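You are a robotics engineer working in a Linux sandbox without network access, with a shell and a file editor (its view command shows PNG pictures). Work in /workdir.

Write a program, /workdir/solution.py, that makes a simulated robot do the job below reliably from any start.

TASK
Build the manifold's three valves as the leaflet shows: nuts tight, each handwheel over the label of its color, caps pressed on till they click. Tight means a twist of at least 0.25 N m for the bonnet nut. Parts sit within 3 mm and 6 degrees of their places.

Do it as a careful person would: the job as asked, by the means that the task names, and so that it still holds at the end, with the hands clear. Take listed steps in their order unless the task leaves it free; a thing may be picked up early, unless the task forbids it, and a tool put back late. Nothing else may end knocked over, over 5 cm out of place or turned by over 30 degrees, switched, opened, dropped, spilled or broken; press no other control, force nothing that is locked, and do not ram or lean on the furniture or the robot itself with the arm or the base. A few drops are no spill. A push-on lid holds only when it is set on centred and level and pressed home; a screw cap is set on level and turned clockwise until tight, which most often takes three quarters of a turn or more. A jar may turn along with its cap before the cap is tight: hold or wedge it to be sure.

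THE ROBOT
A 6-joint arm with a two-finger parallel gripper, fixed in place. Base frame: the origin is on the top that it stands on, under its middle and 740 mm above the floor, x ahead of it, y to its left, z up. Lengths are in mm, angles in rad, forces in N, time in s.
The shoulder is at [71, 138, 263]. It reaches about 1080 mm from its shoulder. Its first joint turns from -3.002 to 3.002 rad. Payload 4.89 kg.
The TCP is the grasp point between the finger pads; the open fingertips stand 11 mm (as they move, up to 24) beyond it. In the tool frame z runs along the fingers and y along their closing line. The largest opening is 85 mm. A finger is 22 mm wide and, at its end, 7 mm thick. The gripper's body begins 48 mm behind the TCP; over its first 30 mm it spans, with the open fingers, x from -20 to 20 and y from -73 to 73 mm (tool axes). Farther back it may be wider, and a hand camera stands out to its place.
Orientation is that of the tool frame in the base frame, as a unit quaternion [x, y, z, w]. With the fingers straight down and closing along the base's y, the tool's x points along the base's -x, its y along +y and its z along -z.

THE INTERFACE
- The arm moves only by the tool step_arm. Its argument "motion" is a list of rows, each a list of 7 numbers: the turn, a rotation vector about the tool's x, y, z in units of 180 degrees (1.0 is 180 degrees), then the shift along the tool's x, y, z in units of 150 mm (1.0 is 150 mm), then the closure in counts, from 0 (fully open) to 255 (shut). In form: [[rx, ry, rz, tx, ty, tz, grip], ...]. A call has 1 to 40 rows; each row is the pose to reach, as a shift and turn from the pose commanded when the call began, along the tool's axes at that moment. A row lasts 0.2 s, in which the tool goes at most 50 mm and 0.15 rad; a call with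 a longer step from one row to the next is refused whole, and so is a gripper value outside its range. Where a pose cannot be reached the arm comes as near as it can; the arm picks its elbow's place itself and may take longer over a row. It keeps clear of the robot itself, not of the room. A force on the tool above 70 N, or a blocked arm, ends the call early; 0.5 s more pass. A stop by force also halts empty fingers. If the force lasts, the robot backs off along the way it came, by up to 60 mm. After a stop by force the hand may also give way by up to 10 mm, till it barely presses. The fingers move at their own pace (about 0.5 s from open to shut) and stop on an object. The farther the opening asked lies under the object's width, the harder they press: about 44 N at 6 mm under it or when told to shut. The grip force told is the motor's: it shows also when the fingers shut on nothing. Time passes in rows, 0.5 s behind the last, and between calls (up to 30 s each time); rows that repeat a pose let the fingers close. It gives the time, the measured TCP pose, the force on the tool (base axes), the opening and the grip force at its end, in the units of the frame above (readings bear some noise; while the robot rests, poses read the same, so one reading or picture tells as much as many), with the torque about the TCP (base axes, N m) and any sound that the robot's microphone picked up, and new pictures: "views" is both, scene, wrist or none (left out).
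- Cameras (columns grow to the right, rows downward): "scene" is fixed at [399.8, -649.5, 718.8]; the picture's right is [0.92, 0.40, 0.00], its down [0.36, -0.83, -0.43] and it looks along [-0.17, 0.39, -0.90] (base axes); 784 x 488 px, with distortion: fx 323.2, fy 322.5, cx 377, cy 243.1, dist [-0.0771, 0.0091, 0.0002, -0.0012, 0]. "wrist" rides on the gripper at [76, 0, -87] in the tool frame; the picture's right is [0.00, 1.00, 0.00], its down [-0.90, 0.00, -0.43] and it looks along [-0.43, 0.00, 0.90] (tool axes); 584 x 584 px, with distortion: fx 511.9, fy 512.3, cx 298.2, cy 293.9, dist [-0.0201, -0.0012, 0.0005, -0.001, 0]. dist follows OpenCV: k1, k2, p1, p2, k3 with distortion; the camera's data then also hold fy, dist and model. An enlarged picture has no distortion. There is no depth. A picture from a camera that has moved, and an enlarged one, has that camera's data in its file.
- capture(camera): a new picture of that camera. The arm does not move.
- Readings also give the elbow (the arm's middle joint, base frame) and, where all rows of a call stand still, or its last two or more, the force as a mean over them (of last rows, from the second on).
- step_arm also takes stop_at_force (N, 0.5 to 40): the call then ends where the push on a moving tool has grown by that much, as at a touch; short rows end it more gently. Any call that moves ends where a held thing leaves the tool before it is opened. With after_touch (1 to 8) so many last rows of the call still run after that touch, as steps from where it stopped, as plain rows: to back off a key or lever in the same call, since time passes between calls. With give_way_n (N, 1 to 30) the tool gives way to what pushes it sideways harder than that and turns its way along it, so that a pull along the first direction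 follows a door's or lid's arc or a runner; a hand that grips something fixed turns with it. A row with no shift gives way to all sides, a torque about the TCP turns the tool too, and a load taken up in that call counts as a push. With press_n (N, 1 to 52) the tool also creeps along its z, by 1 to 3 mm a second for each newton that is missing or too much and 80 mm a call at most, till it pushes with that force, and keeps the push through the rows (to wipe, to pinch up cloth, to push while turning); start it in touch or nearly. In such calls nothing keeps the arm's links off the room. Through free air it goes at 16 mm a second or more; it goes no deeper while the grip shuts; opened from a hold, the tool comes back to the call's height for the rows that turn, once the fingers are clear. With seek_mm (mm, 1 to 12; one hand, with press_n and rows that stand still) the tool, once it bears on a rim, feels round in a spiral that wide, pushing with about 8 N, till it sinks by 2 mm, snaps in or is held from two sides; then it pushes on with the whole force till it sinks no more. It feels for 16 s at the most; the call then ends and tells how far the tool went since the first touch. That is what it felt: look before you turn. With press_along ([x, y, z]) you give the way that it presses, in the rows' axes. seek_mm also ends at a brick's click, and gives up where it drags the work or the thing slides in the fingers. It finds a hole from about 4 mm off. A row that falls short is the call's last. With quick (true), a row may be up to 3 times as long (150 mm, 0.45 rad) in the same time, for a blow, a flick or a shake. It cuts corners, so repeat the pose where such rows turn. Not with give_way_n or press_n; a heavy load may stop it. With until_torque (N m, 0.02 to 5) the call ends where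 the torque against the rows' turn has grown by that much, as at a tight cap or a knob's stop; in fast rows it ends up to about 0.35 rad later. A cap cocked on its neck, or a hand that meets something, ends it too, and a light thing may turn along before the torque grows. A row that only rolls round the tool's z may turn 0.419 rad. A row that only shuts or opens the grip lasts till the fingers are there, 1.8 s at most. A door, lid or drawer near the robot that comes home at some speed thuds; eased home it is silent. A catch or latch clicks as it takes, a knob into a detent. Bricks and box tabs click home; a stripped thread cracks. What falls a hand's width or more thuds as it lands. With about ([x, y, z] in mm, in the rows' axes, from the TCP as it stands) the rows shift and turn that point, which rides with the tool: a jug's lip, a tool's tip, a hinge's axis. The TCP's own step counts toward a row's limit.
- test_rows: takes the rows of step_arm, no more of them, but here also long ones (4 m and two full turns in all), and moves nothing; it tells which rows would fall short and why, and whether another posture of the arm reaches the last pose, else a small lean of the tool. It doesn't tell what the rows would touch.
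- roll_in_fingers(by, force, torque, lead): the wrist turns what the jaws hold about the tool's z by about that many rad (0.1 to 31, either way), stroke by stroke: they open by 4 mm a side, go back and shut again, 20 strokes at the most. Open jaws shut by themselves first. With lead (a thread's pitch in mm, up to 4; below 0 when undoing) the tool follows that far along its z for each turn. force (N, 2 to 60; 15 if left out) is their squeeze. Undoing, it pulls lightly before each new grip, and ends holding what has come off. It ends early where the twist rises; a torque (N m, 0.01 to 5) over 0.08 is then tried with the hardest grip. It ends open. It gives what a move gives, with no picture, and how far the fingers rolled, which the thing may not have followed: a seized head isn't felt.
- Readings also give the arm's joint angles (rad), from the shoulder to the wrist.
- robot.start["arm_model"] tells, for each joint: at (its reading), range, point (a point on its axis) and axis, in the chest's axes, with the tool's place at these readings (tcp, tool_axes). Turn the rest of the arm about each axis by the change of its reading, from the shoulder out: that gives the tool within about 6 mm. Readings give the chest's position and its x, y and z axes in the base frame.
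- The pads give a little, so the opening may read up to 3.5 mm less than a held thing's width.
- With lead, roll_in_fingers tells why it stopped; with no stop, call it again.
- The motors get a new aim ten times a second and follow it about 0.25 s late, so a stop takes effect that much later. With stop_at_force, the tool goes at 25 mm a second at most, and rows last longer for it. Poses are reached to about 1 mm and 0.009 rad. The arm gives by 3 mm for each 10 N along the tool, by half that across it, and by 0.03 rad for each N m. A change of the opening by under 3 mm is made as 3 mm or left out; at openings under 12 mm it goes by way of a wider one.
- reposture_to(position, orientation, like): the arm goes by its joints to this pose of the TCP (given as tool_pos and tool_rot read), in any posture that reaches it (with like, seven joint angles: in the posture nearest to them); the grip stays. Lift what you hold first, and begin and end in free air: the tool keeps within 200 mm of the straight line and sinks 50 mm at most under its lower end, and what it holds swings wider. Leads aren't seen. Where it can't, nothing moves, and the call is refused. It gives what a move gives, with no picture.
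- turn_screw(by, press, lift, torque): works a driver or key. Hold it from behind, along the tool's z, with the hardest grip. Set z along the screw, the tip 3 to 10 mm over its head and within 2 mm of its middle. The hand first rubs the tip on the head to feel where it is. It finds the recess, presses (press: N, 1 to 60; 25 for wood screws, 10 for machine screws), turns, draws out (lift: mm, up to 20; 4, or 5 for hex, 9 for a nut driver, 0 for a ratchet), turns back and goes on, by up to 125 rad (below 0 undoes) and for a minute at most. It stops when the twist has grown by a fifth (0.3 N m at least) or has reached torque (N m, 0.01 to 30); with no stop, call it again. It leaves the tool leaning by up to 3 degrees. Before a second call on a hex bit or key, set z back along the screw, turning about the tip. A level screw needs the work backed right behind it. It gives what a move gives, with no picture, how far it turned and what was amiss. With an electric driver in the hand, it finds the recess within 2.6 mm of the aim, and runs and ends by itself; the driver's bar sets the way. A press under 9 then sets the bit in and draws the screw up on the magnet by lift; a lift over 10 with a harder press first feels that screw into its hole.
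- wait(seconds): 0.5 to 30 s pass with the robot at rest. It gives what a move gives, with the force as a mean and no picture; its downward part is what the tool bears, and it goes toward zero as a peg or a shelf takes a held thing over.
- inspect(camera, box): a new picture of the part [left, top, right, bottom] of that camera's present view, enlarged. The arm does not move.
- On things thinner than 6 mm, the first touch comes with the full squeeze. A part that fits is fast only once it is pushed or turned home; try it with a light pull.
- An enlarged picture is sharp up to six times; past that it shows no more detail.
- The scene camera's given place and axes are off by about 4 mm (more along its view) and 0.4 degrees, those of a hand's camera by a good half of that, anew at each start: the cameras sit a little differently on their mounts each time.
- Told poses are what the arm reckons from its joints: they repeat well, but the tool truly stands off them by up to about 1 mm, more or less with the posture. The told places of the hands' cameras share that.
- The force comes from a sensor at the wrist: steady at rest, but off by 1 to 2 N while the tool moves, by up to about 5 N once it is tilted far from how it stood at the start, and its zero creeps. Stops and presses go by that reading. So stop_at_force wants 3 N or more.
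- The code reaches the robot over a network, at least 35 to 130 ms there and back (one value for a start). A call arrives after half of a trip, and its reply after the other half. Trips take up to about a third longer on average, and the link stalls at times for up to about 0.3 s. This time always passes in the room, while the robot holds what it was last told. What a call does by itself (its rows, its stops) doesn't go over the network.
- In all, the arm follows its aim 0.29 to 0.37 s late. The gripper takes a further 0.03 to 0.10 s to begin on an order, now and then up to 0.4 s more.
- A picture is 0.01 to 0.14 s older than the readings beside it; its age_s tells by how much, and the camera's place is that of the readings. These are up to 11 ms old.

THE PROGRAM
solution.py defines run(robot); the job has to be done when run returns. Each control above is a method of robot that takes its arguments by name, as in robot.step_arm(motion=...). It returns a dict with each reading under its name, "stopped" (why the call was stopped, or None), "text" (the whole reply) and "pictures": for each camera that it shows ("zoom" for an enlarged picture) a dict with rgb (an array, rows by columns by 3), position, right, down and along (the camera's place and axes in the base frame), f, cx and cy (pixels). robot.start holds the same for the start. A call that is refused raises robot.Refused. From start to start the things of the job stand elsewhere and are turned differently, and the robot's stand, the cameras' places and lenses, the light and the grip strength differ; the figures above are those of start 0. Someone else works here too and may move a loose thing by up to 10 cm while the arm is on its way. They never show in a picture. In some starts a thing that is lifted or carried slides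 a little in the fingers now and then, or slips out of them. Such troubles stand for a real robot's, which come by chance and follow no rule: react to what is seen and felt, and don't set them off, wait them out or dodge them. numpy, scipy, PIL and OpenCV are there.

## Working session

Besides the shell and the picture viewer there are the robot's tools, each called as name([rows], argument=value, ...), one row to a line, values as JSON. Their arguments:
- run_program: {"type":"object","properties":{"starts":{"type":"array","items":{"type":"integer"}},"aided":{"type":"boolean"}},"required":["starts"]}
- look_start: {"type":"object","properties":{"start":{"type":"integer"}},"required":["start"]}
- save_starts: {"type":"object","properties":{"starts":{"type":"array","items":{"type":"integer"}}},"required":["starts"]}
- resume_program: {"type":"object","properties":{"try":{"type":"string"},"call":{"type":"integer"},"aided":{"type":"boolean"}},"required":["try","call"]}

Start 0 reads:
time_s: 0.0
tool_pos: [619.7, 91.3, 352.7]
tool_rot: [0.0, 1.0, 0.0, 0.0]
force: [0.0, 0.0, 0.0]
moment: [0.0, 0.0, 0.0]
width: 85.1
finger_force: 0.0
joint angles: [-0.077, 0.164, 0.0, 1.632, 1.796, 1.571, -0.077]
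elbow: [129.1, 2.0, 681.9]
chest position: [0.1, 0.1, 263.1]
chest axes: [[1.0, 0.0, 0.0], [0.0, 1.0, 0.0], [0.0, 0.0, 1.0]]
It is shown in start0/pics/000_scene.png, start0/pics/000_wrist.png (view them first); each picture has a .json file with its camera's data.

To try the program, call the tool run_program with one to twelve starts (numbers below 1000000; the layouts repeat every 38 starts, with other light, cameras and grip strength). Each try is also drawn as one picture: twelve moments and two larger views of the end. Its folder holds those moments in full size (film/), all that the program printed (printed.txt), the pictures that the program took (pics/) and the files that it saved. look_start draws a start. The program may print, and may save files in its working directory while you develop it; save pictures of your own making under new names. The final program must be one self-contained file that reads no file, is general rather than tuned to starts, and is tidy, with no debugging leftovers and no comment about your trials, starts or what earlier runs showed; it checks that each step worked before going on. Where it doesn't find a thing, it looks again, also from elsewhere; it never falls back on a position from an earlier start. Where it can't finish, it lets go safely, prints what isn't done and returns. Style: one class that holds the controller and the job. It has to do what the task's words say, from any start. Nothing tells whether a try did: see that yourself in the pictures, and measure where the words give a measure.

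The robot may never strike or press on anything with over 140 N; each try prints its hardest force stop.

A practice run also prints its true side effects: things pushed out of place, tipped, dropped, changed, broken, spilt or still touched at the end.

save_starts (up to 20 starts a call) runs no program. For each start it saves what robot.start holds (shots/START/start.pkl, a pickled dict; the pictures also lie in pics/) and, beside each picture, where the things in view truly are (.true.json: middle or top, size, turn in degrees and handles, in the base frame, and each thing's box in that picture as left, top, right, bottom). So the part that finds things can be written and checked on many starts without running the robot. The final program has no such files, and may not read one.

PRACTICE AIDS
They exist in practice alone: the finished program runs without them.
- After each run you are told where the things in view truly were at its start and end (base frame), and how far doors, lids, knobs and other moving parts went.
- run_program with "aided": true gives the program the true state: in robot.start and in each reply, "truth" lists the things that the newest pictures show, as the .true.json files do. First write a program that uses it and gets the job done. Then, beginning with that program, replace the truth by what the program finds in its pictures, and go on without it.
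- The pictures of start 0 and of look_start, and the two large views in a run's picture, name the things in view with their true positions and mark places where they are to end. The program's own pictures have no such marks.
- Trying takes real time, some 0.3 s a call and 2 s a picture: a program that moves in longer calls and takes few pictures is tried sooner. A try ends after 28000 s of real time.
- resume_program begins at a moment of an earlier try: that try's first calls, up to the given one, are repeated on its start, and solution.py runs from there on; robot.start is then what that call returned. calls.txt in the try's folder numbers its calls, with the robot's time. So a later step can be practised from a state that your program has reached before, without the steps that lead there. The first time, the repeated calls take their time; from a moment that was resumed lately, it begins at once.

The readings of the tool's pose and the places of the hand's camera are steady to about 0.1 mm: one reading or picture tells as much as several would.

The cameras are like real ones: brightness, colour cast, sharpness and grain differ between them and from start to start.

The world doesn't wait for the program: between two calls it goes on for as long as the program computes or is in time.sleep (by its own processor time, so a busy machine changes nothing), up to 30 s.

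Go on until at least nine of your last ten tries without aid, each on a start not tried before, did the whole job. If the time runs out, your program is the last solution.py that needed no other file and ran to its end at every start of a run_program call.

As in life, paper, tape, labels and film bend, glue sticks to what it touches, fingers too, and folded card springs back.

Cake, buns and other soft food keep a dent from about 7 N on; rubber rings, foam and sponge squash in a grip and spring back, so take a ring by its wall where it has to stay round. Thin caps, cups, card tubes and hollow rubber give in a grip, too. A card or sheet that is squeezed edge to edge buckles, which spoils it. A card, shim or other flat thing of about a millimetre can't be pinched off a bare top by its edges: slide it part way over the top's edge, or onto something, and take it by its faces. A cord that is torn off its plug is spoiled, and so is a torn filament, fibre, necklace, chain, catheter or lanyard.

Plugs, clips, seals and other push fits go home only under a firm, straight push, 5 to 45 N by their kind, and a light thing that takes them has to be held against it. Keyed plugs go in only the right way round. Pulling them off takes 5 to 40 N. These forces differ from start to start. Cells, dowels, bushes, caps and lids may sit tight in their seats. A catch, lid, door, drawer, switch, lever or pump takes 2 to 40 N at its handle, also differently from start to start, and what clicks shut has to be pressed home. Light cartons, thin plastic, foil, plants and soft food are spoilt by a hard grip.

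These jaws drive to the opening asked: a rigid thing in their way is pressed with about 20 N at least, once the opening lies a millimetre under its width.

```bash
cd /workdir; ls -laR . | head -50; cat start0/pics/*.json
```

```text
.:
total 16
drwxr-xr-x  4 agent agent 4096 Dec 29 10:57 .
drwxr-xr-x 22 root  root  4096 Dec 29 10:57 ..
drwxr-xr-x  2 agent agent 4096 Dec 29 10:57 pics
drwxr-xr-x  3 agent agent 4096 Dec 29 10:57 start0

./pics:
total 8
drwxr-xr-x 2 agent agent 4096 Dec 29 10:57 .
drwxr-xr-x 4 agent agent 4096 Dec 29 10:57 ..

./start0:
total 12
drwxr-xr-x 3 agent agent 4096 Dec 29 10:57 .
drwxr-xr-x 4 agent agent 4096 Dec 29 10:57 ..
drwxr-xr-x 2 agent agent 4096 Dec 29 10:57 pics

./start0/pics:
total 996
drwxr-xr-x 2 agent agent   4096 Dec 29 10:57 .
drwxr-xr-x 3 agent agent   4096 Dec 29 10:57 ..
-rw-r--r-- 1 agent agent    274 Jan  1  1970 000_scene.json
-rw-r--r-- 1 agent agent 554786 Jan  1  1970 000_scene.png
-rw-r--r-- 1 agent agent    267 Jan  1  1970 000_wrist.json
-rw-r--r-- 1 agent agent 446146 Jan  1  1970 000_wrist.png
{"position": [399.8, -649.5, 718.8], "right": [0.9184, 0.3956, 0.0], "down": [0.3573, -0.8297, -0.4288], "along": [-0.1696, 0.3939, -0.9034], "f": 323.2, "cx": 377.0, "cy": 243.1, "fy": 322.5, "dist": [-0.0771, 0.0091, 0.0002, -0.0012, 0], "model": "radial", "age_s": 0.095}{"position": [545.0, 91.5, 439.0], "right": [0.0, 1.0, 0.0021], "down": [0.9032, -0.0009, 0.4291], "along": [0.4291, 0.0018, -0.9032], "f": 511.9, "cx": 298.2, "cy": 293.9, "fy": 512.3, "dist": [-0.0201, -0.0012, 0.0005, -0.001, 0], "model": "radial", "age_s": 0.093}
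```

View /workdir/start0/pics/000_scene.png

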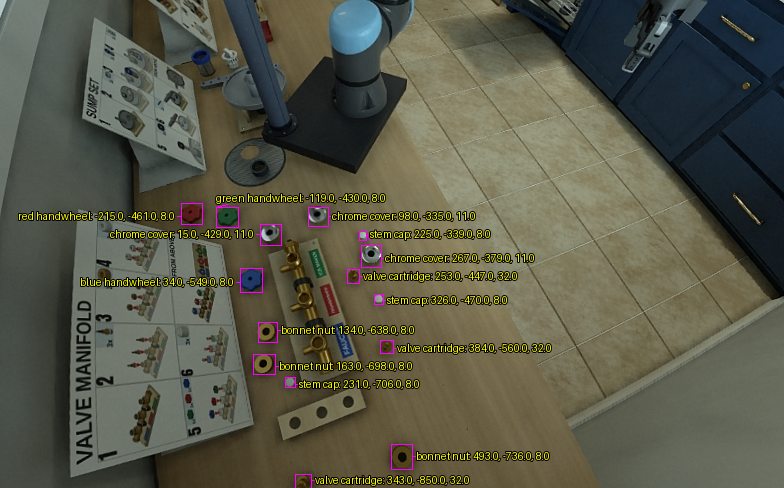

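View /workdir/start0/pics/000_wrist.png

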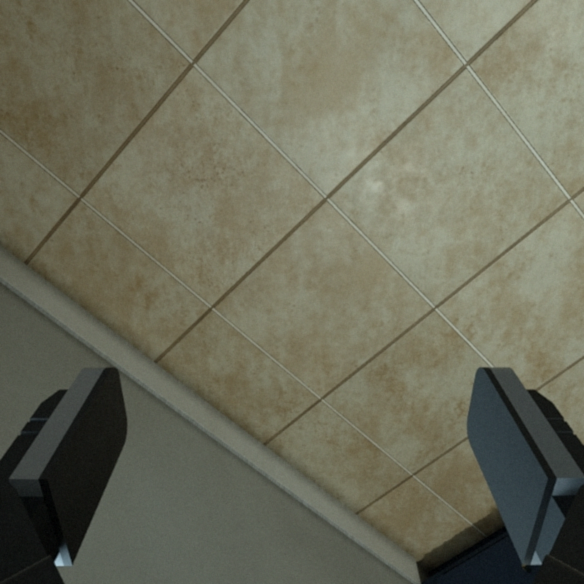

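save_starts(starts=[0,1,2,3,4,5,6,7,8,9,10,11,12,13,14,15,16,17,18,19])

```text
shots/0: start.pkl, pics/000_scene.true.json, pics/000_wrist.true.json
shots/1: start.pkl, pics/000_scene.true.json, pics/000_wrist.true.json
shots/2: start.pkl, pics/000_scene.true.json, pics/000_wrist.true.json
shots/3: start.pkl, pics/000_scene.true.json, pics/000_wrist.true.json
shots/4: start.pkl, pics/000_scene.true.json, pics/000_wrist.true.json
shots/5: start.pkl, pics/000_scene.true.json, pics/000_wrist.true.json
shots/6: start.pkl, pics/000_scene.true.json, pics/000_wrist.true.json
shots/7: start.pkl, pics/000_scene.true.json, pics/000_wrist.true.json
shots/8: start.pkl, pics/000_scene.true.json, pics/000_wrist.true.json
shots/9: start.pkl, pics/000_scene.true.json, pics/000_wrist.true.json
shots/10: start.pkl, pics/000_scene.true.json, pics/000_wrist.true.json
shots/11: start.pkl, pics/000_scene.true.json, pics/000_wrist.true.json
shots/12: start.pkl, pics/000_scene.true.json, pics/000_wrist.true.json
shots/13: start.pkl, pics/000_scene.true.json, pics/000_wrist.true.json
shots/14: start.pkl, pics/000_scene.true.json, pics/000_wrist.true.json
shots/15: start.pkl, pics/000_scene.true.json, pics/000_wrist.true.json
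shots/16: start.pkl, pics/000_scene.true.json, pics/000_wrist.true.json
shots/17: start.pkl, pics/000_scene.true.json, pics/000_wrist.true.json
shots/18: start.pkl, pics/000_scene.true.json, pics/000_wrist.true.json
shots/19: start.pkl, pics/000_scene.true.json, pics/000_wrist.true.json
```

look_start(start=1)

```text
time_s: 0.0
tool_pos: [616.8, 61.4, 352.8]
tool_rot: [0.0, 1.0, 0.0, 0.0]
force: [0.0, 0.0, 0.0]
moment: [0.0, 0.0, 0.0]
width: 85.1
finger_force: 0.1
joint angles: [-0.133, 0.147, 0.0, 1.651, 1.798, 1.571, -0.133]
elbow: [122.1, -1.0, 683.0]
chest position: [0.0, -0.1, 263.0]
chest axes: [[1.0, 0.0, 0.0], [0.0, 1.0, 0.0], [0.0, 0.0, 1.0]]
pictures: runs/002_start1/pics/000_scene.png, runs/002_start1/pics/000_wrist.png
```

```bash
cd /workdir; nproc; free -g; python3 -V; python3 -c "import cv2, scipy, numpy; print(cv2.__version__, scipy.__version__, numpy.__version__)"; pip list 2>/dev/null
```

```text
2
               total        used        free      shared  buff/cache   available
Mem:               3           0           3           0           0           3
Swap:              0           0           0
Python 3.13.15
4.12.0 1.16.1 2.3.5
```

save_starts(starts=[20,21,22,23,24,25,26,27])

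```text
shots/20: start.pkl, pics/000_scene.true.json, pics/000_wrist.true.json
shots/21: start.pkl, pics/000_scene.true.json, pics/000_wrist.true.json
shots/22: start.pkl, pics/000_scene.true.json, pics/000_wrist.true.json
shots/23: start.pkl, pics/000_scene.true.json, pics/000_wrist.true.json
shots/24: start.pkl, pics/000_scene.true.json, pics/000_wrist.true.json
shots/25: start.pkl, pics/000_scene.true.json, pics/000_wrist.true.json
shots/26: start.pkl, pics/000_scene.true.json, pics/000_wrist.true.json
shots/27: start.pkl, pics/000_scene.true.json, pics/000_wrist.true.json
```

View /workdir/runs/002_start1/pics/000_scene.png

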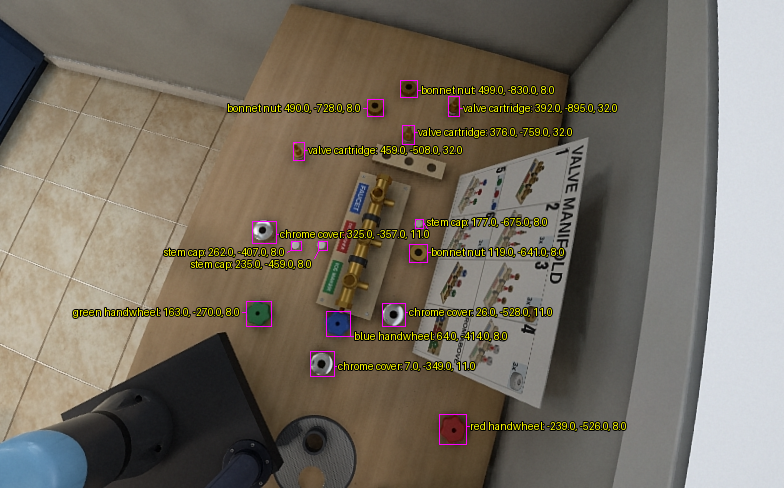

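```bash
cd /workdir; ls shots/0 shots/0/pics; cat shots/0/pics/000_scene.true.json; echo; python3 -c "
import pickle
d=pickle.load(open('shots/0/start.pkl','rb'))
for k,v in d.items():
    if k=='pictures':
        for c,p in v.items(): print(c,{a:b for a,b in p.items() if a!='rgb'})
    else: print(k,v)
"
```

```text
shots/0:
pics
start.pkl

shots/0/pics:
000_scene.json
000_scene.png
000_scene.true.json
000_wrist.json
000_wrist.png
000_wrist.true.json
{"time_s": 0.0, "things": [{"name": "valve cartridge", "centre": [253.0, -447.0, 32.0], "size": [26.0, 26.0, 64.0], "yaw": -147.0, "tilt": 0, "foot_top_z": [0.0, 64.0], "box": [347, 269, 359, 283]}, {"name": "chrome cover", "centre": [267.0, -379.0, 11.0], "size": [49.0, 49.0, 22.0], "yaw": 128.0, "tilt": 0, "foot_top_z": [0.0, 22.0], "box": [361, 245, 381, 267]}, {"name": "blue handwheel", "centre": [34.0, -549.0, 8.0], "size": [53.0, 53.0, 16.0], "yaw": 62.0, "tilt": 0, "foot_top_z": [0.0, 16.0], "box": [240, 268, 262, 292]}, {"name": "valve cartridge", "centre": [384.0, -560.0, 32.0], "size": [26.0, 26.0, 64.0], "yaw": 162.0, "tilt": 0, "foot_top_z": [0.0, 64.0], "box": [380, 340, 393, 353]}, {"name": "chrome cover", "centre": [98.0, -335.0, 11.0], "size": [49.0, 49.0, 22.0], "yaw": 54.0, "tilt": 0, "foot_top_z": [0.0, 22.0], "box": [308, 207, 328, 226]}, {"name": "red handwheel", "centre": [-215.0, -461.0, 8.0], "size": [53.0, 53.0, 16.0], "yaw": 0.0, "tilt": 0, "foot_top_z": [0.0, 16.0], "box": [181, 203, 202, 224]}, {"name": "valve cartridge", "centre": [343.0, -850.0, 32.0], "size": [26.0, 26.0, 64.0], "yaw": -133.0, "tilt": 0, "foot_top_z": [0.0, 64.0], "box": [295, 474, 311, 492]}, {"name": "chrome cover", "centre": [15.0, -429.0, 11.0], "size": [49.0, 49.0, 22.0], "yaw": 177.0, "tilt": 0, "foot_top_z": [0.0, 22.0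], "box": [260, 224, 281, 245]}, {"name": "green handwheel", "centre": [-119.0, -430.0, 8.0], "size": [53.0, 53.0, 16.0], "yaw": -164.0, "tilt": 0, "foot_top_z": [0.0, 16.0], "box": [216, 207, 238, 227]}, {"name": "bonnet nut", "centre": [493.0, -736.0, 8.0], "size": [39.0, 39.0, 16.0], "yaw": 69.0, "tilt": 0, "foot_top_z": [0.0, 16.0], "box": [391, 444, 412, 469]}, {"name": "stem cap", "centre": [326.0, -470.0, 8.0], "size": [18.0, 18.0, 16.0], "yaw": -157.0, "tilt": 0, "foot_top_z": [0.0, 16.0], "box": [374, 294, 383, 304]}, {"name": "bonnet nut", "centre": [163.0, -698.0, 8.0], "size": [39.0, 39.0, 16.0], "yaw": 126.0, "tilt": 0, "foot_top_z": [0.0, 16.0], "box": [253, 354, 275, 374]}, {"name": "stem cap", "centre": [225.0, -339.0, 8.0], "size": [18.0, 18.0, 16.0], "yaw": -180.0, "tilt": 0, "foot_top_z": [0.0, 16.0], "box": [359, 231, 366, 240]}, {"name": "bonnet nut", "centre": [134.0, -638.0, 8.0], "size": [39.0, 39.0, 16.0], "yaw": 111.0, "tilt": 0, "foot_top_z": [0.0, 16.0], "box": [258, 322, 277, 342]}, {"name": "stem cap", "centre": [231.0, -706.0, 8.0], "size": [18.0, 18.0, 16.0], "yaw": -10.0, "tilt": 0, "foot_top_z": [0.0, 16.0], "box": [285, 377, 295, 387]}]}
stopped None
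text time_s: 0.0
tool_pos: [619.7, 91.3, 352.7]
tool_rot: [0.0, 1.0, 0.0, 0.0]
force: [0.0, 0.0, 0.0]
moment: [0.0, 0.0, 0.0]
width: 85.1
finger_force: 0.0
joint angles: [-0.077, 0.164, 0.0, 1.632, 1.796, 1.571, -0.077]
elbow: [129.1, 2.0, 681.9]
chest position: [0.1, 0.1, 263.1]
chest axes: [[1.0, 0.0, 0.0], [0.0, 1.0, 0.0], [0.0, 0.0, 1.0]]
time_s 0.0
tool_pos [619.7, 91.3, 352.7]
tool_rot [0.0, 1.0, 0.0, 0.0]
force [0.0, 0.0, 0.0]
moment [0.0, 0.0, 0.0]
width 85.1
finger_force 0.0
joint angles [-0.077, 0.164, 0.0, 1.632, 1.796, 1.571, -0.077]
elbow [129.1, 2.0, 681.9]
chest position [0.1, 0.1, 263.1]
chest axes [[1.0, 0.0, 0.0], [0.0, 1.0, 0.0], [0.0, 0.0, 1.0]]
scene {'position': array([ 399.8, -649.5,  718.8]), 'right': array([0.9184, 0.3956, 0.    ]), 'down': array([ 0.3573, -0.8297, -0.4288]), 'along': array([-0.1696,  0.3939, -0.9034]), 'f': 323.2, 'cx': 377.0, 'cy': 243.1, 'fy': 322.5, 'dist': array([-0.0771,  0.0091,  0.0002, -0.0012,  0.    ]), 'model': 'radial', 'age_s': 0.095}
wrist {'position': array([545. ,  91.5, 439. ]), 'right': array([0.    , 1.    , 0.0021]), 'down': array([ 9.032e-01, -9.000e-04,  4.291e-01]), 'along': array([ 0.4291,  0.0018, -0.9032]), 'f': 511.9, 'cx': 298.2, 'cy': 293.9, 'fy': 512.3, 'dist': array([-0.0201, -0.0012,  0.0005, -0.001 ,  0.    ]), 'model': 'radial', 'age_s': 0.093}
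arm_model {'at': [-0.07679, 0.16336, 0.0, 1.63258, 1.79594, 1.5708, -0.07697], 'range': [[-2.96706, 2.96706], [-1.65806, 1.95477], [0.0, 0.0], [0.03491, 2.86234], [-1.15192, 4.76475], [-2.96706, 2.96706], [-3.05433, 3.05433]], 'point': [[60.0, 0.0, 0.0], [70.6, 137.6, 0.0], [70.6, 137.6, 0.0], [129.5, 1.7, 419.4], [510.4, -27.7, 331.8], [520.2, 99.0, 331.8], [619.9, 91.3, 231.8]], 'axis': [[0.0, 0.0, 1.0], [0.0767, 0.9971, 0.0], [0.0, 0.0, 0.0], [0.0767, 0.9971, 0.0], [-0.0767, -0.9971, 0.0], [-0.9971, 0.0767, 0.0001], [-0.0001, 0.0001, -1.0]], 'slides': [False, False, False, False, False, False, False], 'tcp': [619.9, 91.3, 89.8], 'tool_axes': [[-1.0, -0.0001, 0.0001], [-0.0001, 1.0, 0.0001], [-0.0001, 0.0001, -1.0]]}
```

```bash
cd /workdir; cat > sheet.py <<'E'
import pickle,sys,numpy as np,cv2
from PIL import Image
def sheet(ims,cols,fn):
    h=max(i.shape[0] for i in ims);w=max(i.shape[1] for i in ims)
    rows=(len(ims)+cols-1)//cols
    o=np.zeros((rows*h,cols*w,3),np.uint8)
    for k,i in enumerate(ims):
        o[k//cols*h:k//cols*h+i.shape[0],k%cols*w:k%cols*w+i.shape[1]]=i
    Image.fromarray(o).save(fn)
if __name__=='__main__':
  for b in range(0,24,6):
    ims=[]
    for s in range(b,b+6):
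        d=pickle.load(open(f'shots/{s}/start.pkl','rb'))
        im=d['pictures']['scene']['rgb'].copy()
        cv2.putText(im,str(s),(10,30),0,1,(255,255,0),2)
        ims.append(im)
    sheet(ims,2,f'/tmp/sheet{b}.png')
E
python3 sheet.py; python3 -c "
import pickle,json
for s in range(28):
    d=pickle.load(open(f'shots/{s}/start.pkl','rb'))
    t=json.load(open(f'shots/{s}/pics/000_scene.true.json'))['things']
    p=d['pictures']['scene']
    print(s,d['tool_pos'],d['chest position'],p['position'],p['along'],p['f'],p['rgb'].shape,len(t),d['pictures']['wrist']['f'], sorted(set((x['name'][:3],)+tuple(x['size']) for x in t if 'hand' not in x['name'] or 'red' in x['name'])))
"
```

```text
0 [619.7, 91.3, 352.7] [0.1, 0.1, 263.1] [ 399.8 -649.5  718.8] [-0.1696  0.3939 -0.9034] 323.2 (488, 784, 3) 15 511.9 [('bon', 39.0, 39.0, 16.0), ('chr', 49.0, 49.0, 22.0), ('red', 53.0, 53.0, 16.0), ('ste', 18.0, 18.0, 16.0), ('val', 26.0, 26.0, 64.0)]
1 [616.8, 61.4, 352.8] [0.0, -0.1, 263.0] [  50.2 -500.1  718.7] [ 0.1796 -0.0971 -0.9789] 323.2 (488, 784, 3) 15 511.9 [('bon', 39.0, 39.0, 16.0), ('chr', 49.0, 49.0, 22.0), ('red', 53.0, 53.0, 16.0), ('ste', 18.0, 18.0, 16.0), ('val', 26.0, 26.0, 64.0)]
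2 [181.0, -421.8, 361.6] [0.0, 0.0, 263.0] [ 219.9 -649.8  718.7] [-0.0751  0.172  -0.9822] 398.7 (488, 784, 3) 14 511.9 [('bon', 39.0, 39.0, 16.0), ('chr', 49.0, 49.0, 22.0), ('red', 53.0, 53.0, 16.0), ('ste', 18.0, 18.0, 16.0), ('val', 26.0, 26.0, 64.0)]
3 [386.0, -245.9, 359.9] [0.0, -0.1, 263.0] [ 400.  -499.9  718.6] [ 0.0221  0.0957 -0.9952] 327.0 (488, 784, 3) 15 511.9 [('bon', 39.0, 39.0, 16.0), ('chr', 49.0, 49.0, 22.0), ('red', 53.0, 53.0, 16.0), ('ste', 18.0, 18.0, 16.0), ('val', 26.0, 26.0, 64.0)]
4 [451.7, -218.6, 320.1] [0.1, -0.1, 263.0] [ 399.8 -499.8  718.7] [-0.1933  0.1315 -0.9723] 368.5 (488, 784, 3) 15 511.9 [('bon', 39.0, 39.0, 16.0), ('chr', 49.0, 49.0, 22.0), ('red', 53.0, 53.0, 16.0), ('ste', 18.0, 18.0, 16.0), ('val', 26.0, 26.0, 64.0)]
5 [62.6, -531.2, 322.6] [0.1, -0.1, 262.8] [ 399.8 -649.8  718.7] [-0.2099  0.1341 -0.9685] 355.3 (488, 784, 3) 16 511.9 [('bon', 39.0, 39.0, 16.0), ('chr', 49.0, 49.0, 22.0), ('lea', 420.0, 193.0, 265.0), ('red', 53.0, 53.0, 16.0), ('ste', 18.0, 18.0, 16.0), ('val', 26.0, 26.0, 64.0)]
6 [608.3, 10.8, 352.4] [-0.1, -0.0, 262.9] [  50.3 -499.9  718.7] [ 0.2461  0.0308 -0.9688] 323.2 (488, 784, 3) 15 511.9 [('bon', 39.0, 39.0, 16.0), ('chr', 49.0, 49.0, 22.0), ('red', 53.0, 53.0, 16.0), ('ste', 18.0, 18.0, 16.0), ('val', 26.0, 26.0, 64.0)]
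7 [298.6, -531.7, 286.0] [-0.1, 0.0, 262.8] [  50.7 -649.8  718.9] [ 0.5415  0.1775 -0.8218] 323.2 (488, 784, 3) 16 511.9 [('bon', 39.0, 39.0, 16.0), ('car', 44.0, 170.0, 18.0), ('chr', 49.0, 49.0, 22.0), ('lea', 420.0, 193.0, 265.0), ('red', 53.0, 53.0, 16.0), ('ste', 18.0, 18.0, 16.0), ('val', 26.0, 26.0, 64.0)]
8 [292.3, -435.8, 298.5] [0.2, -0.0, 263.0] [  50.5 -649.9  718.7] [ 0.3675  0.0333 -0.9294] 323.2 (488, 784, 3) 15 511.9 [('bon', 39.0, 39.0, 16.0), ('chr', 49.0, 49.0, 22.0), ('red', 53.0, 53.0, 16.0), ('ste', 18.0, 18.0, 16.0), ('val', 26.0, 26.0, 64.0)]
9 [617.9, 70.6, 353.2] [-0.1, 0.1, 262.9] [ 220.4 -649.4  718.8] [ 0.2677  0.4554 -0.8491] 323.2 (488, 784, 3) 15 511.9 [('bon', 39.0, 39.0, 16.0), ('chr', 49.0, 49.0, 22.0), ('red', 53.0, 53.0, 16.0), ('ste', 18.0, 18.0, 16.0), ('val', 26.0, 26.0, 64.0)]
10 [429.5, 379.9, 344.4] [0.1, 0.1, 263.0] [220.1 500.1 718.7] [ 0.1477  0.0494 -0.9878] 423.6 (488, 784, 3) 16 511.9 [('bon', 39.0, 39.0, 16.0), ('chr', 49.0, 49.0, 22.0), ('lea', 420.0, 193.0, 265.0), ('red', 53.0, 53.0, 16.0), ('ste', 18.0, 18.0, 16.0), ('val', 26.0, 26.0, 64.0)]
11 [606.4, 0.8, 352.6] [-0.1, 0.1, 263.0] [  50.2 -500.   718.7] [ 0.1498  0.0217 -0.9885] 323.2 (488, 784, 3) 15 511.9 [('bon', 39.0, 39.0, 16.0), ('chr', 49.0, 49.0, 22.0), ('red', 53.0, 53.0, 16.0), ('ste', 18.0, 18.0, 16.0), ('val', 26.0, 26.0, 64.0)]
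12 [493.8, -296.4, 371.2] [0.1, 0.1, 263.1] [  50.4 -649.6  718.7] [ 0.3207  0.3373 -0.8851] 326.4 (488, 784, 3) 15 511.9 [('bon', 39.0, 39.0, 16.0), ('chr', 49.0, 49.0, 22.0), ('red', 53.0, 53.0, 16.0), ('ste', 18.0, 18.0, 16.0), ('val', 26.0, 26.0, 64.0)]
13 [553.1, -289.5, 297.2] [0.0, -0.1, 262.8] [  49.8 -500.4  558.7] [-0.1432 -0.3084 -0.9404] 323.2 (488, 784, 3) 15 511.9 [('bon', 39.0, 39.0, 16.0), ('chr', 49.0, 49.0, 22.0), ('red', 53.0, 53.0, 16.0), ('ste', 18.0, 18.0, 16.0), ('val', 26.0, 26.0, 64.0)]
14 [484.3, -268.5, 319.3] [-0.2, -0.0, 263.1] [ 220.4 -500.   718.8] [ 0.34    0.0682 -0.9379] 390.8 (488, 784, 3) 16 511.9 [('bon', 39.0, 39.0, 16.0), ('chr', 49.0, 49.0, 22.0), ('lea', 420.0, 193.0, 265.0), ('red', 53.0, 53.0, 16.0), ('ste', 18.0, 18.0, 16.0), ('val', 26.0, 26.0, 64.0)]
15 [31.8, -485.1, 379.7] [-0.0, -0.1, 262.9] [ 399.3 -649.9  718.9] [-0.5853  0.0492 -0.8093] 366.4 (488, 784, 3) 16 511.9 [('bon', 39.0, 39.0, 16.0), ('chr', 49.0, 49.0, 22.0), ('lea', 420.0, 193.0, 265.0), ('red', 53.0, 53.0, 16.0), ('ste', 18.0, 18.0, 16.0), ('val', 26.0, 26.0, 64.0)]
16 [301.8, -398.2, 324.8] [0.2, -0.0, 263.2] [400.  498.9 559.3] [ 0.0204 -0.9005 -0.4344] 458.8 (488, 784, 3) 16 511.9 [('bon', 39.0, 39.0, 16.0), ('chr', 49.0, 49.0, 22.0), ('lea', 420.0, 193.0, 265.0), ('red', 53.0, 53.0, 16.0), ('ste', 18.0, 18.0, 16.0), ('val', 26.0, 26.0, 64.0)]
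17 [334.6, -279.1, 331.1] [0.1, -0.0, 263.2] [ 220.2 -649.6  718.8] [ 0.2119  0.3008 -0.9298] 382.0 (488, 784, 3) 15 511.9 [('bon', 39.0, 39.0, 16.0), ('chr', 49.0, 49.0, 22.0), ('red', 53.0, 53.0, 16.0), ('ste', 18.0, 18.0, 16.0), ('val', 26.0, 26.0, 64.0)]
18 [346.3, -364.6, 328.5] [-0.2, 0.0, 263.1] [ 399.6 -649.9  718.7] [-0.3504  0.0785 -0.9333] 432.6 (488, 784, 3) 15 511.9 [('bon', 39.0, 39.0, 16.0), ('chr', 49.0, 49.0, 22.0), ('red', 53.0, 53.0, 16.0), ('ste', 18.0, 18.0, 16.0), ('val', 26.0, 26.0, 64.0)]
19 [218.3, -393.2, 344.1] [-0.0, 0.0, 263.1] [  50.3 -649.4  558.8] [ 0.2129  0.4591 -0.8625] 323.2 (488, 784, 3) 16 511.9 [('bon', 39.0, 39.0, 16.0), ('car', 44.0, 170.0, 18.0), ('chr', 49.0, 49.0, 22.0), ('red', 53.0, 53.0, 16.0), ('ste', 18.0, 18.0, 16.0), ('val', 26.0, 26.0, 64.0)]
20 [178.9, -462.7, 354.2] [0.0, 0.0, 262.9] [ 399.4 -500.1  558.8] [-0.4627 -0.0631 -0.8843] 323.2 (488, 784, 3) 16 511.9 [('bon', 39.0, 39.0, 16.0), ('chr', 49.0, 49.0, 22.0), ('lea', 420.0, 193.0, 265.0), ('red', 53.0, 53.0, 16.0), ('ste', 18.0, 18.0, 16.0), ('val', 26.0, 26.0, 64.0)]
21 [252.2, -544.1, 376.0] [-0.0, -0.1, 263.1] [  49.8 -650.1  718.6] [-0.1335 -0.0632 -0.989 ] 323.2 (488, 784, 3) 16 511.9 [('bon', 39.0, 39.0, 16.0), ('car', 44.0, 170.0, 18.0), ('chr', 49.0, 49.0, 22.0), ('red', 53.0, 53.0, 16.0), ('ste', 18.0, 18.0, 16.0), ('val', 26.0, 26.0, 64.0)]
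22 [205.4, -560.2, 338.9] [0.1, 0.2, 262.9] [ 399.8 -500.4  558.8] [-0.2054 -0.3442 -0.9161] 366.5 (488, 784, 3) 16 511.9 [('bon', 39.0, 39.0, 16.0), ('chr', 49.0, 49.0, 22.0), ('lea', 420.0, 193.0, 265.0), ('red', 53.0, 53.0, 16.0), ('ste', 18.0, 18.0, 16.0), ('val', 26.0, 26.0, 64.0)]
23 [545.4, 26.6, 292.5] [0.1, -0.1, 263.0] [ 399.9 -499.3  558.9] [-0.0712  0.598  -0.7983] 323.2 (488, 784, 3) 15 511.9 [('bon', 39.0, 39.0, 16.0), ('chr', 49.0, 49.0, 22.0), ('red', 53.0, 53.0, 16.0), ('ste', 18.0, 18.0, 16.0), ('val', 26.0, 26.0, 64.0)]
24 [248.2, -419.7, 283.6] [-0.2, 0.1, 263.3] [  50.1 -650.   718.6] [ 0.1304 -0.0345 -0.9909] 419.0 (488, 784, 3) 16 511.9 [('bon', 39.0, 39.0, 16.0), ('car', 44.0, 170.0, 18.0), ('chr', 49.0, 49.0, 22.0), ('red', 53.0, 53.0, 16.0), ('ste', 18.0, 18.0, 16.0), ('val', 26.0, 26.0, 64.0)]
25 [105.8, -496.0, 297.3] [0.0, 0.0, 263.0] [ 399.5 -500.4  558.8] [-0.4281 -0.3163 -0.8466] 439.4 (488, 784, 3) 16 511.9 [('bon', 39.0, 39.0, 16.0), ('chr', 49.0, 49.0, 22.0), ('lea', 420.0, 193.0, 265.0), ('red', 53.0, 53.0, 16.0), ('ste', 18.0, 18.0, 16.0), ('val', 26.0, 26.0, 64.0)]
26 [465.9, 124.0, 302.4] [-0.1, -0.1, 263.0] [400.8 649.2 719.4] [ 0.6262 -0.697  -0.3495] 323.2 (488, 784, 3) 14 511.9 [('bon', 39.0, 39.0, 16.0), ('chr', 49.0, 49.0, 22.0), ('red', 53.0, 53.0, 16.0), ('ste', 18.0, 18.0, 16.0), ('val', 26.0, 26.0, 64.0)]
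27 [408.4, 433.5, 343.8] [0.2, 0.1, 262.9] [ 220.6 -499.2  719.2] [ 0.4918  0.6338 -0.597 ] 368.8 (488, 784, 3) 16 511.9 [('bon', 39.0, 39.0, 16.0), ('chr', 49.0, 49.0, 22.0), ('lea', 420.0, 193.0, 265.0), ('red', 53.0, 53.0, 16.0), ('ste', 18.0, 18.0, 16.0), ('val', 26.0, 26.0, 64.0)]
```

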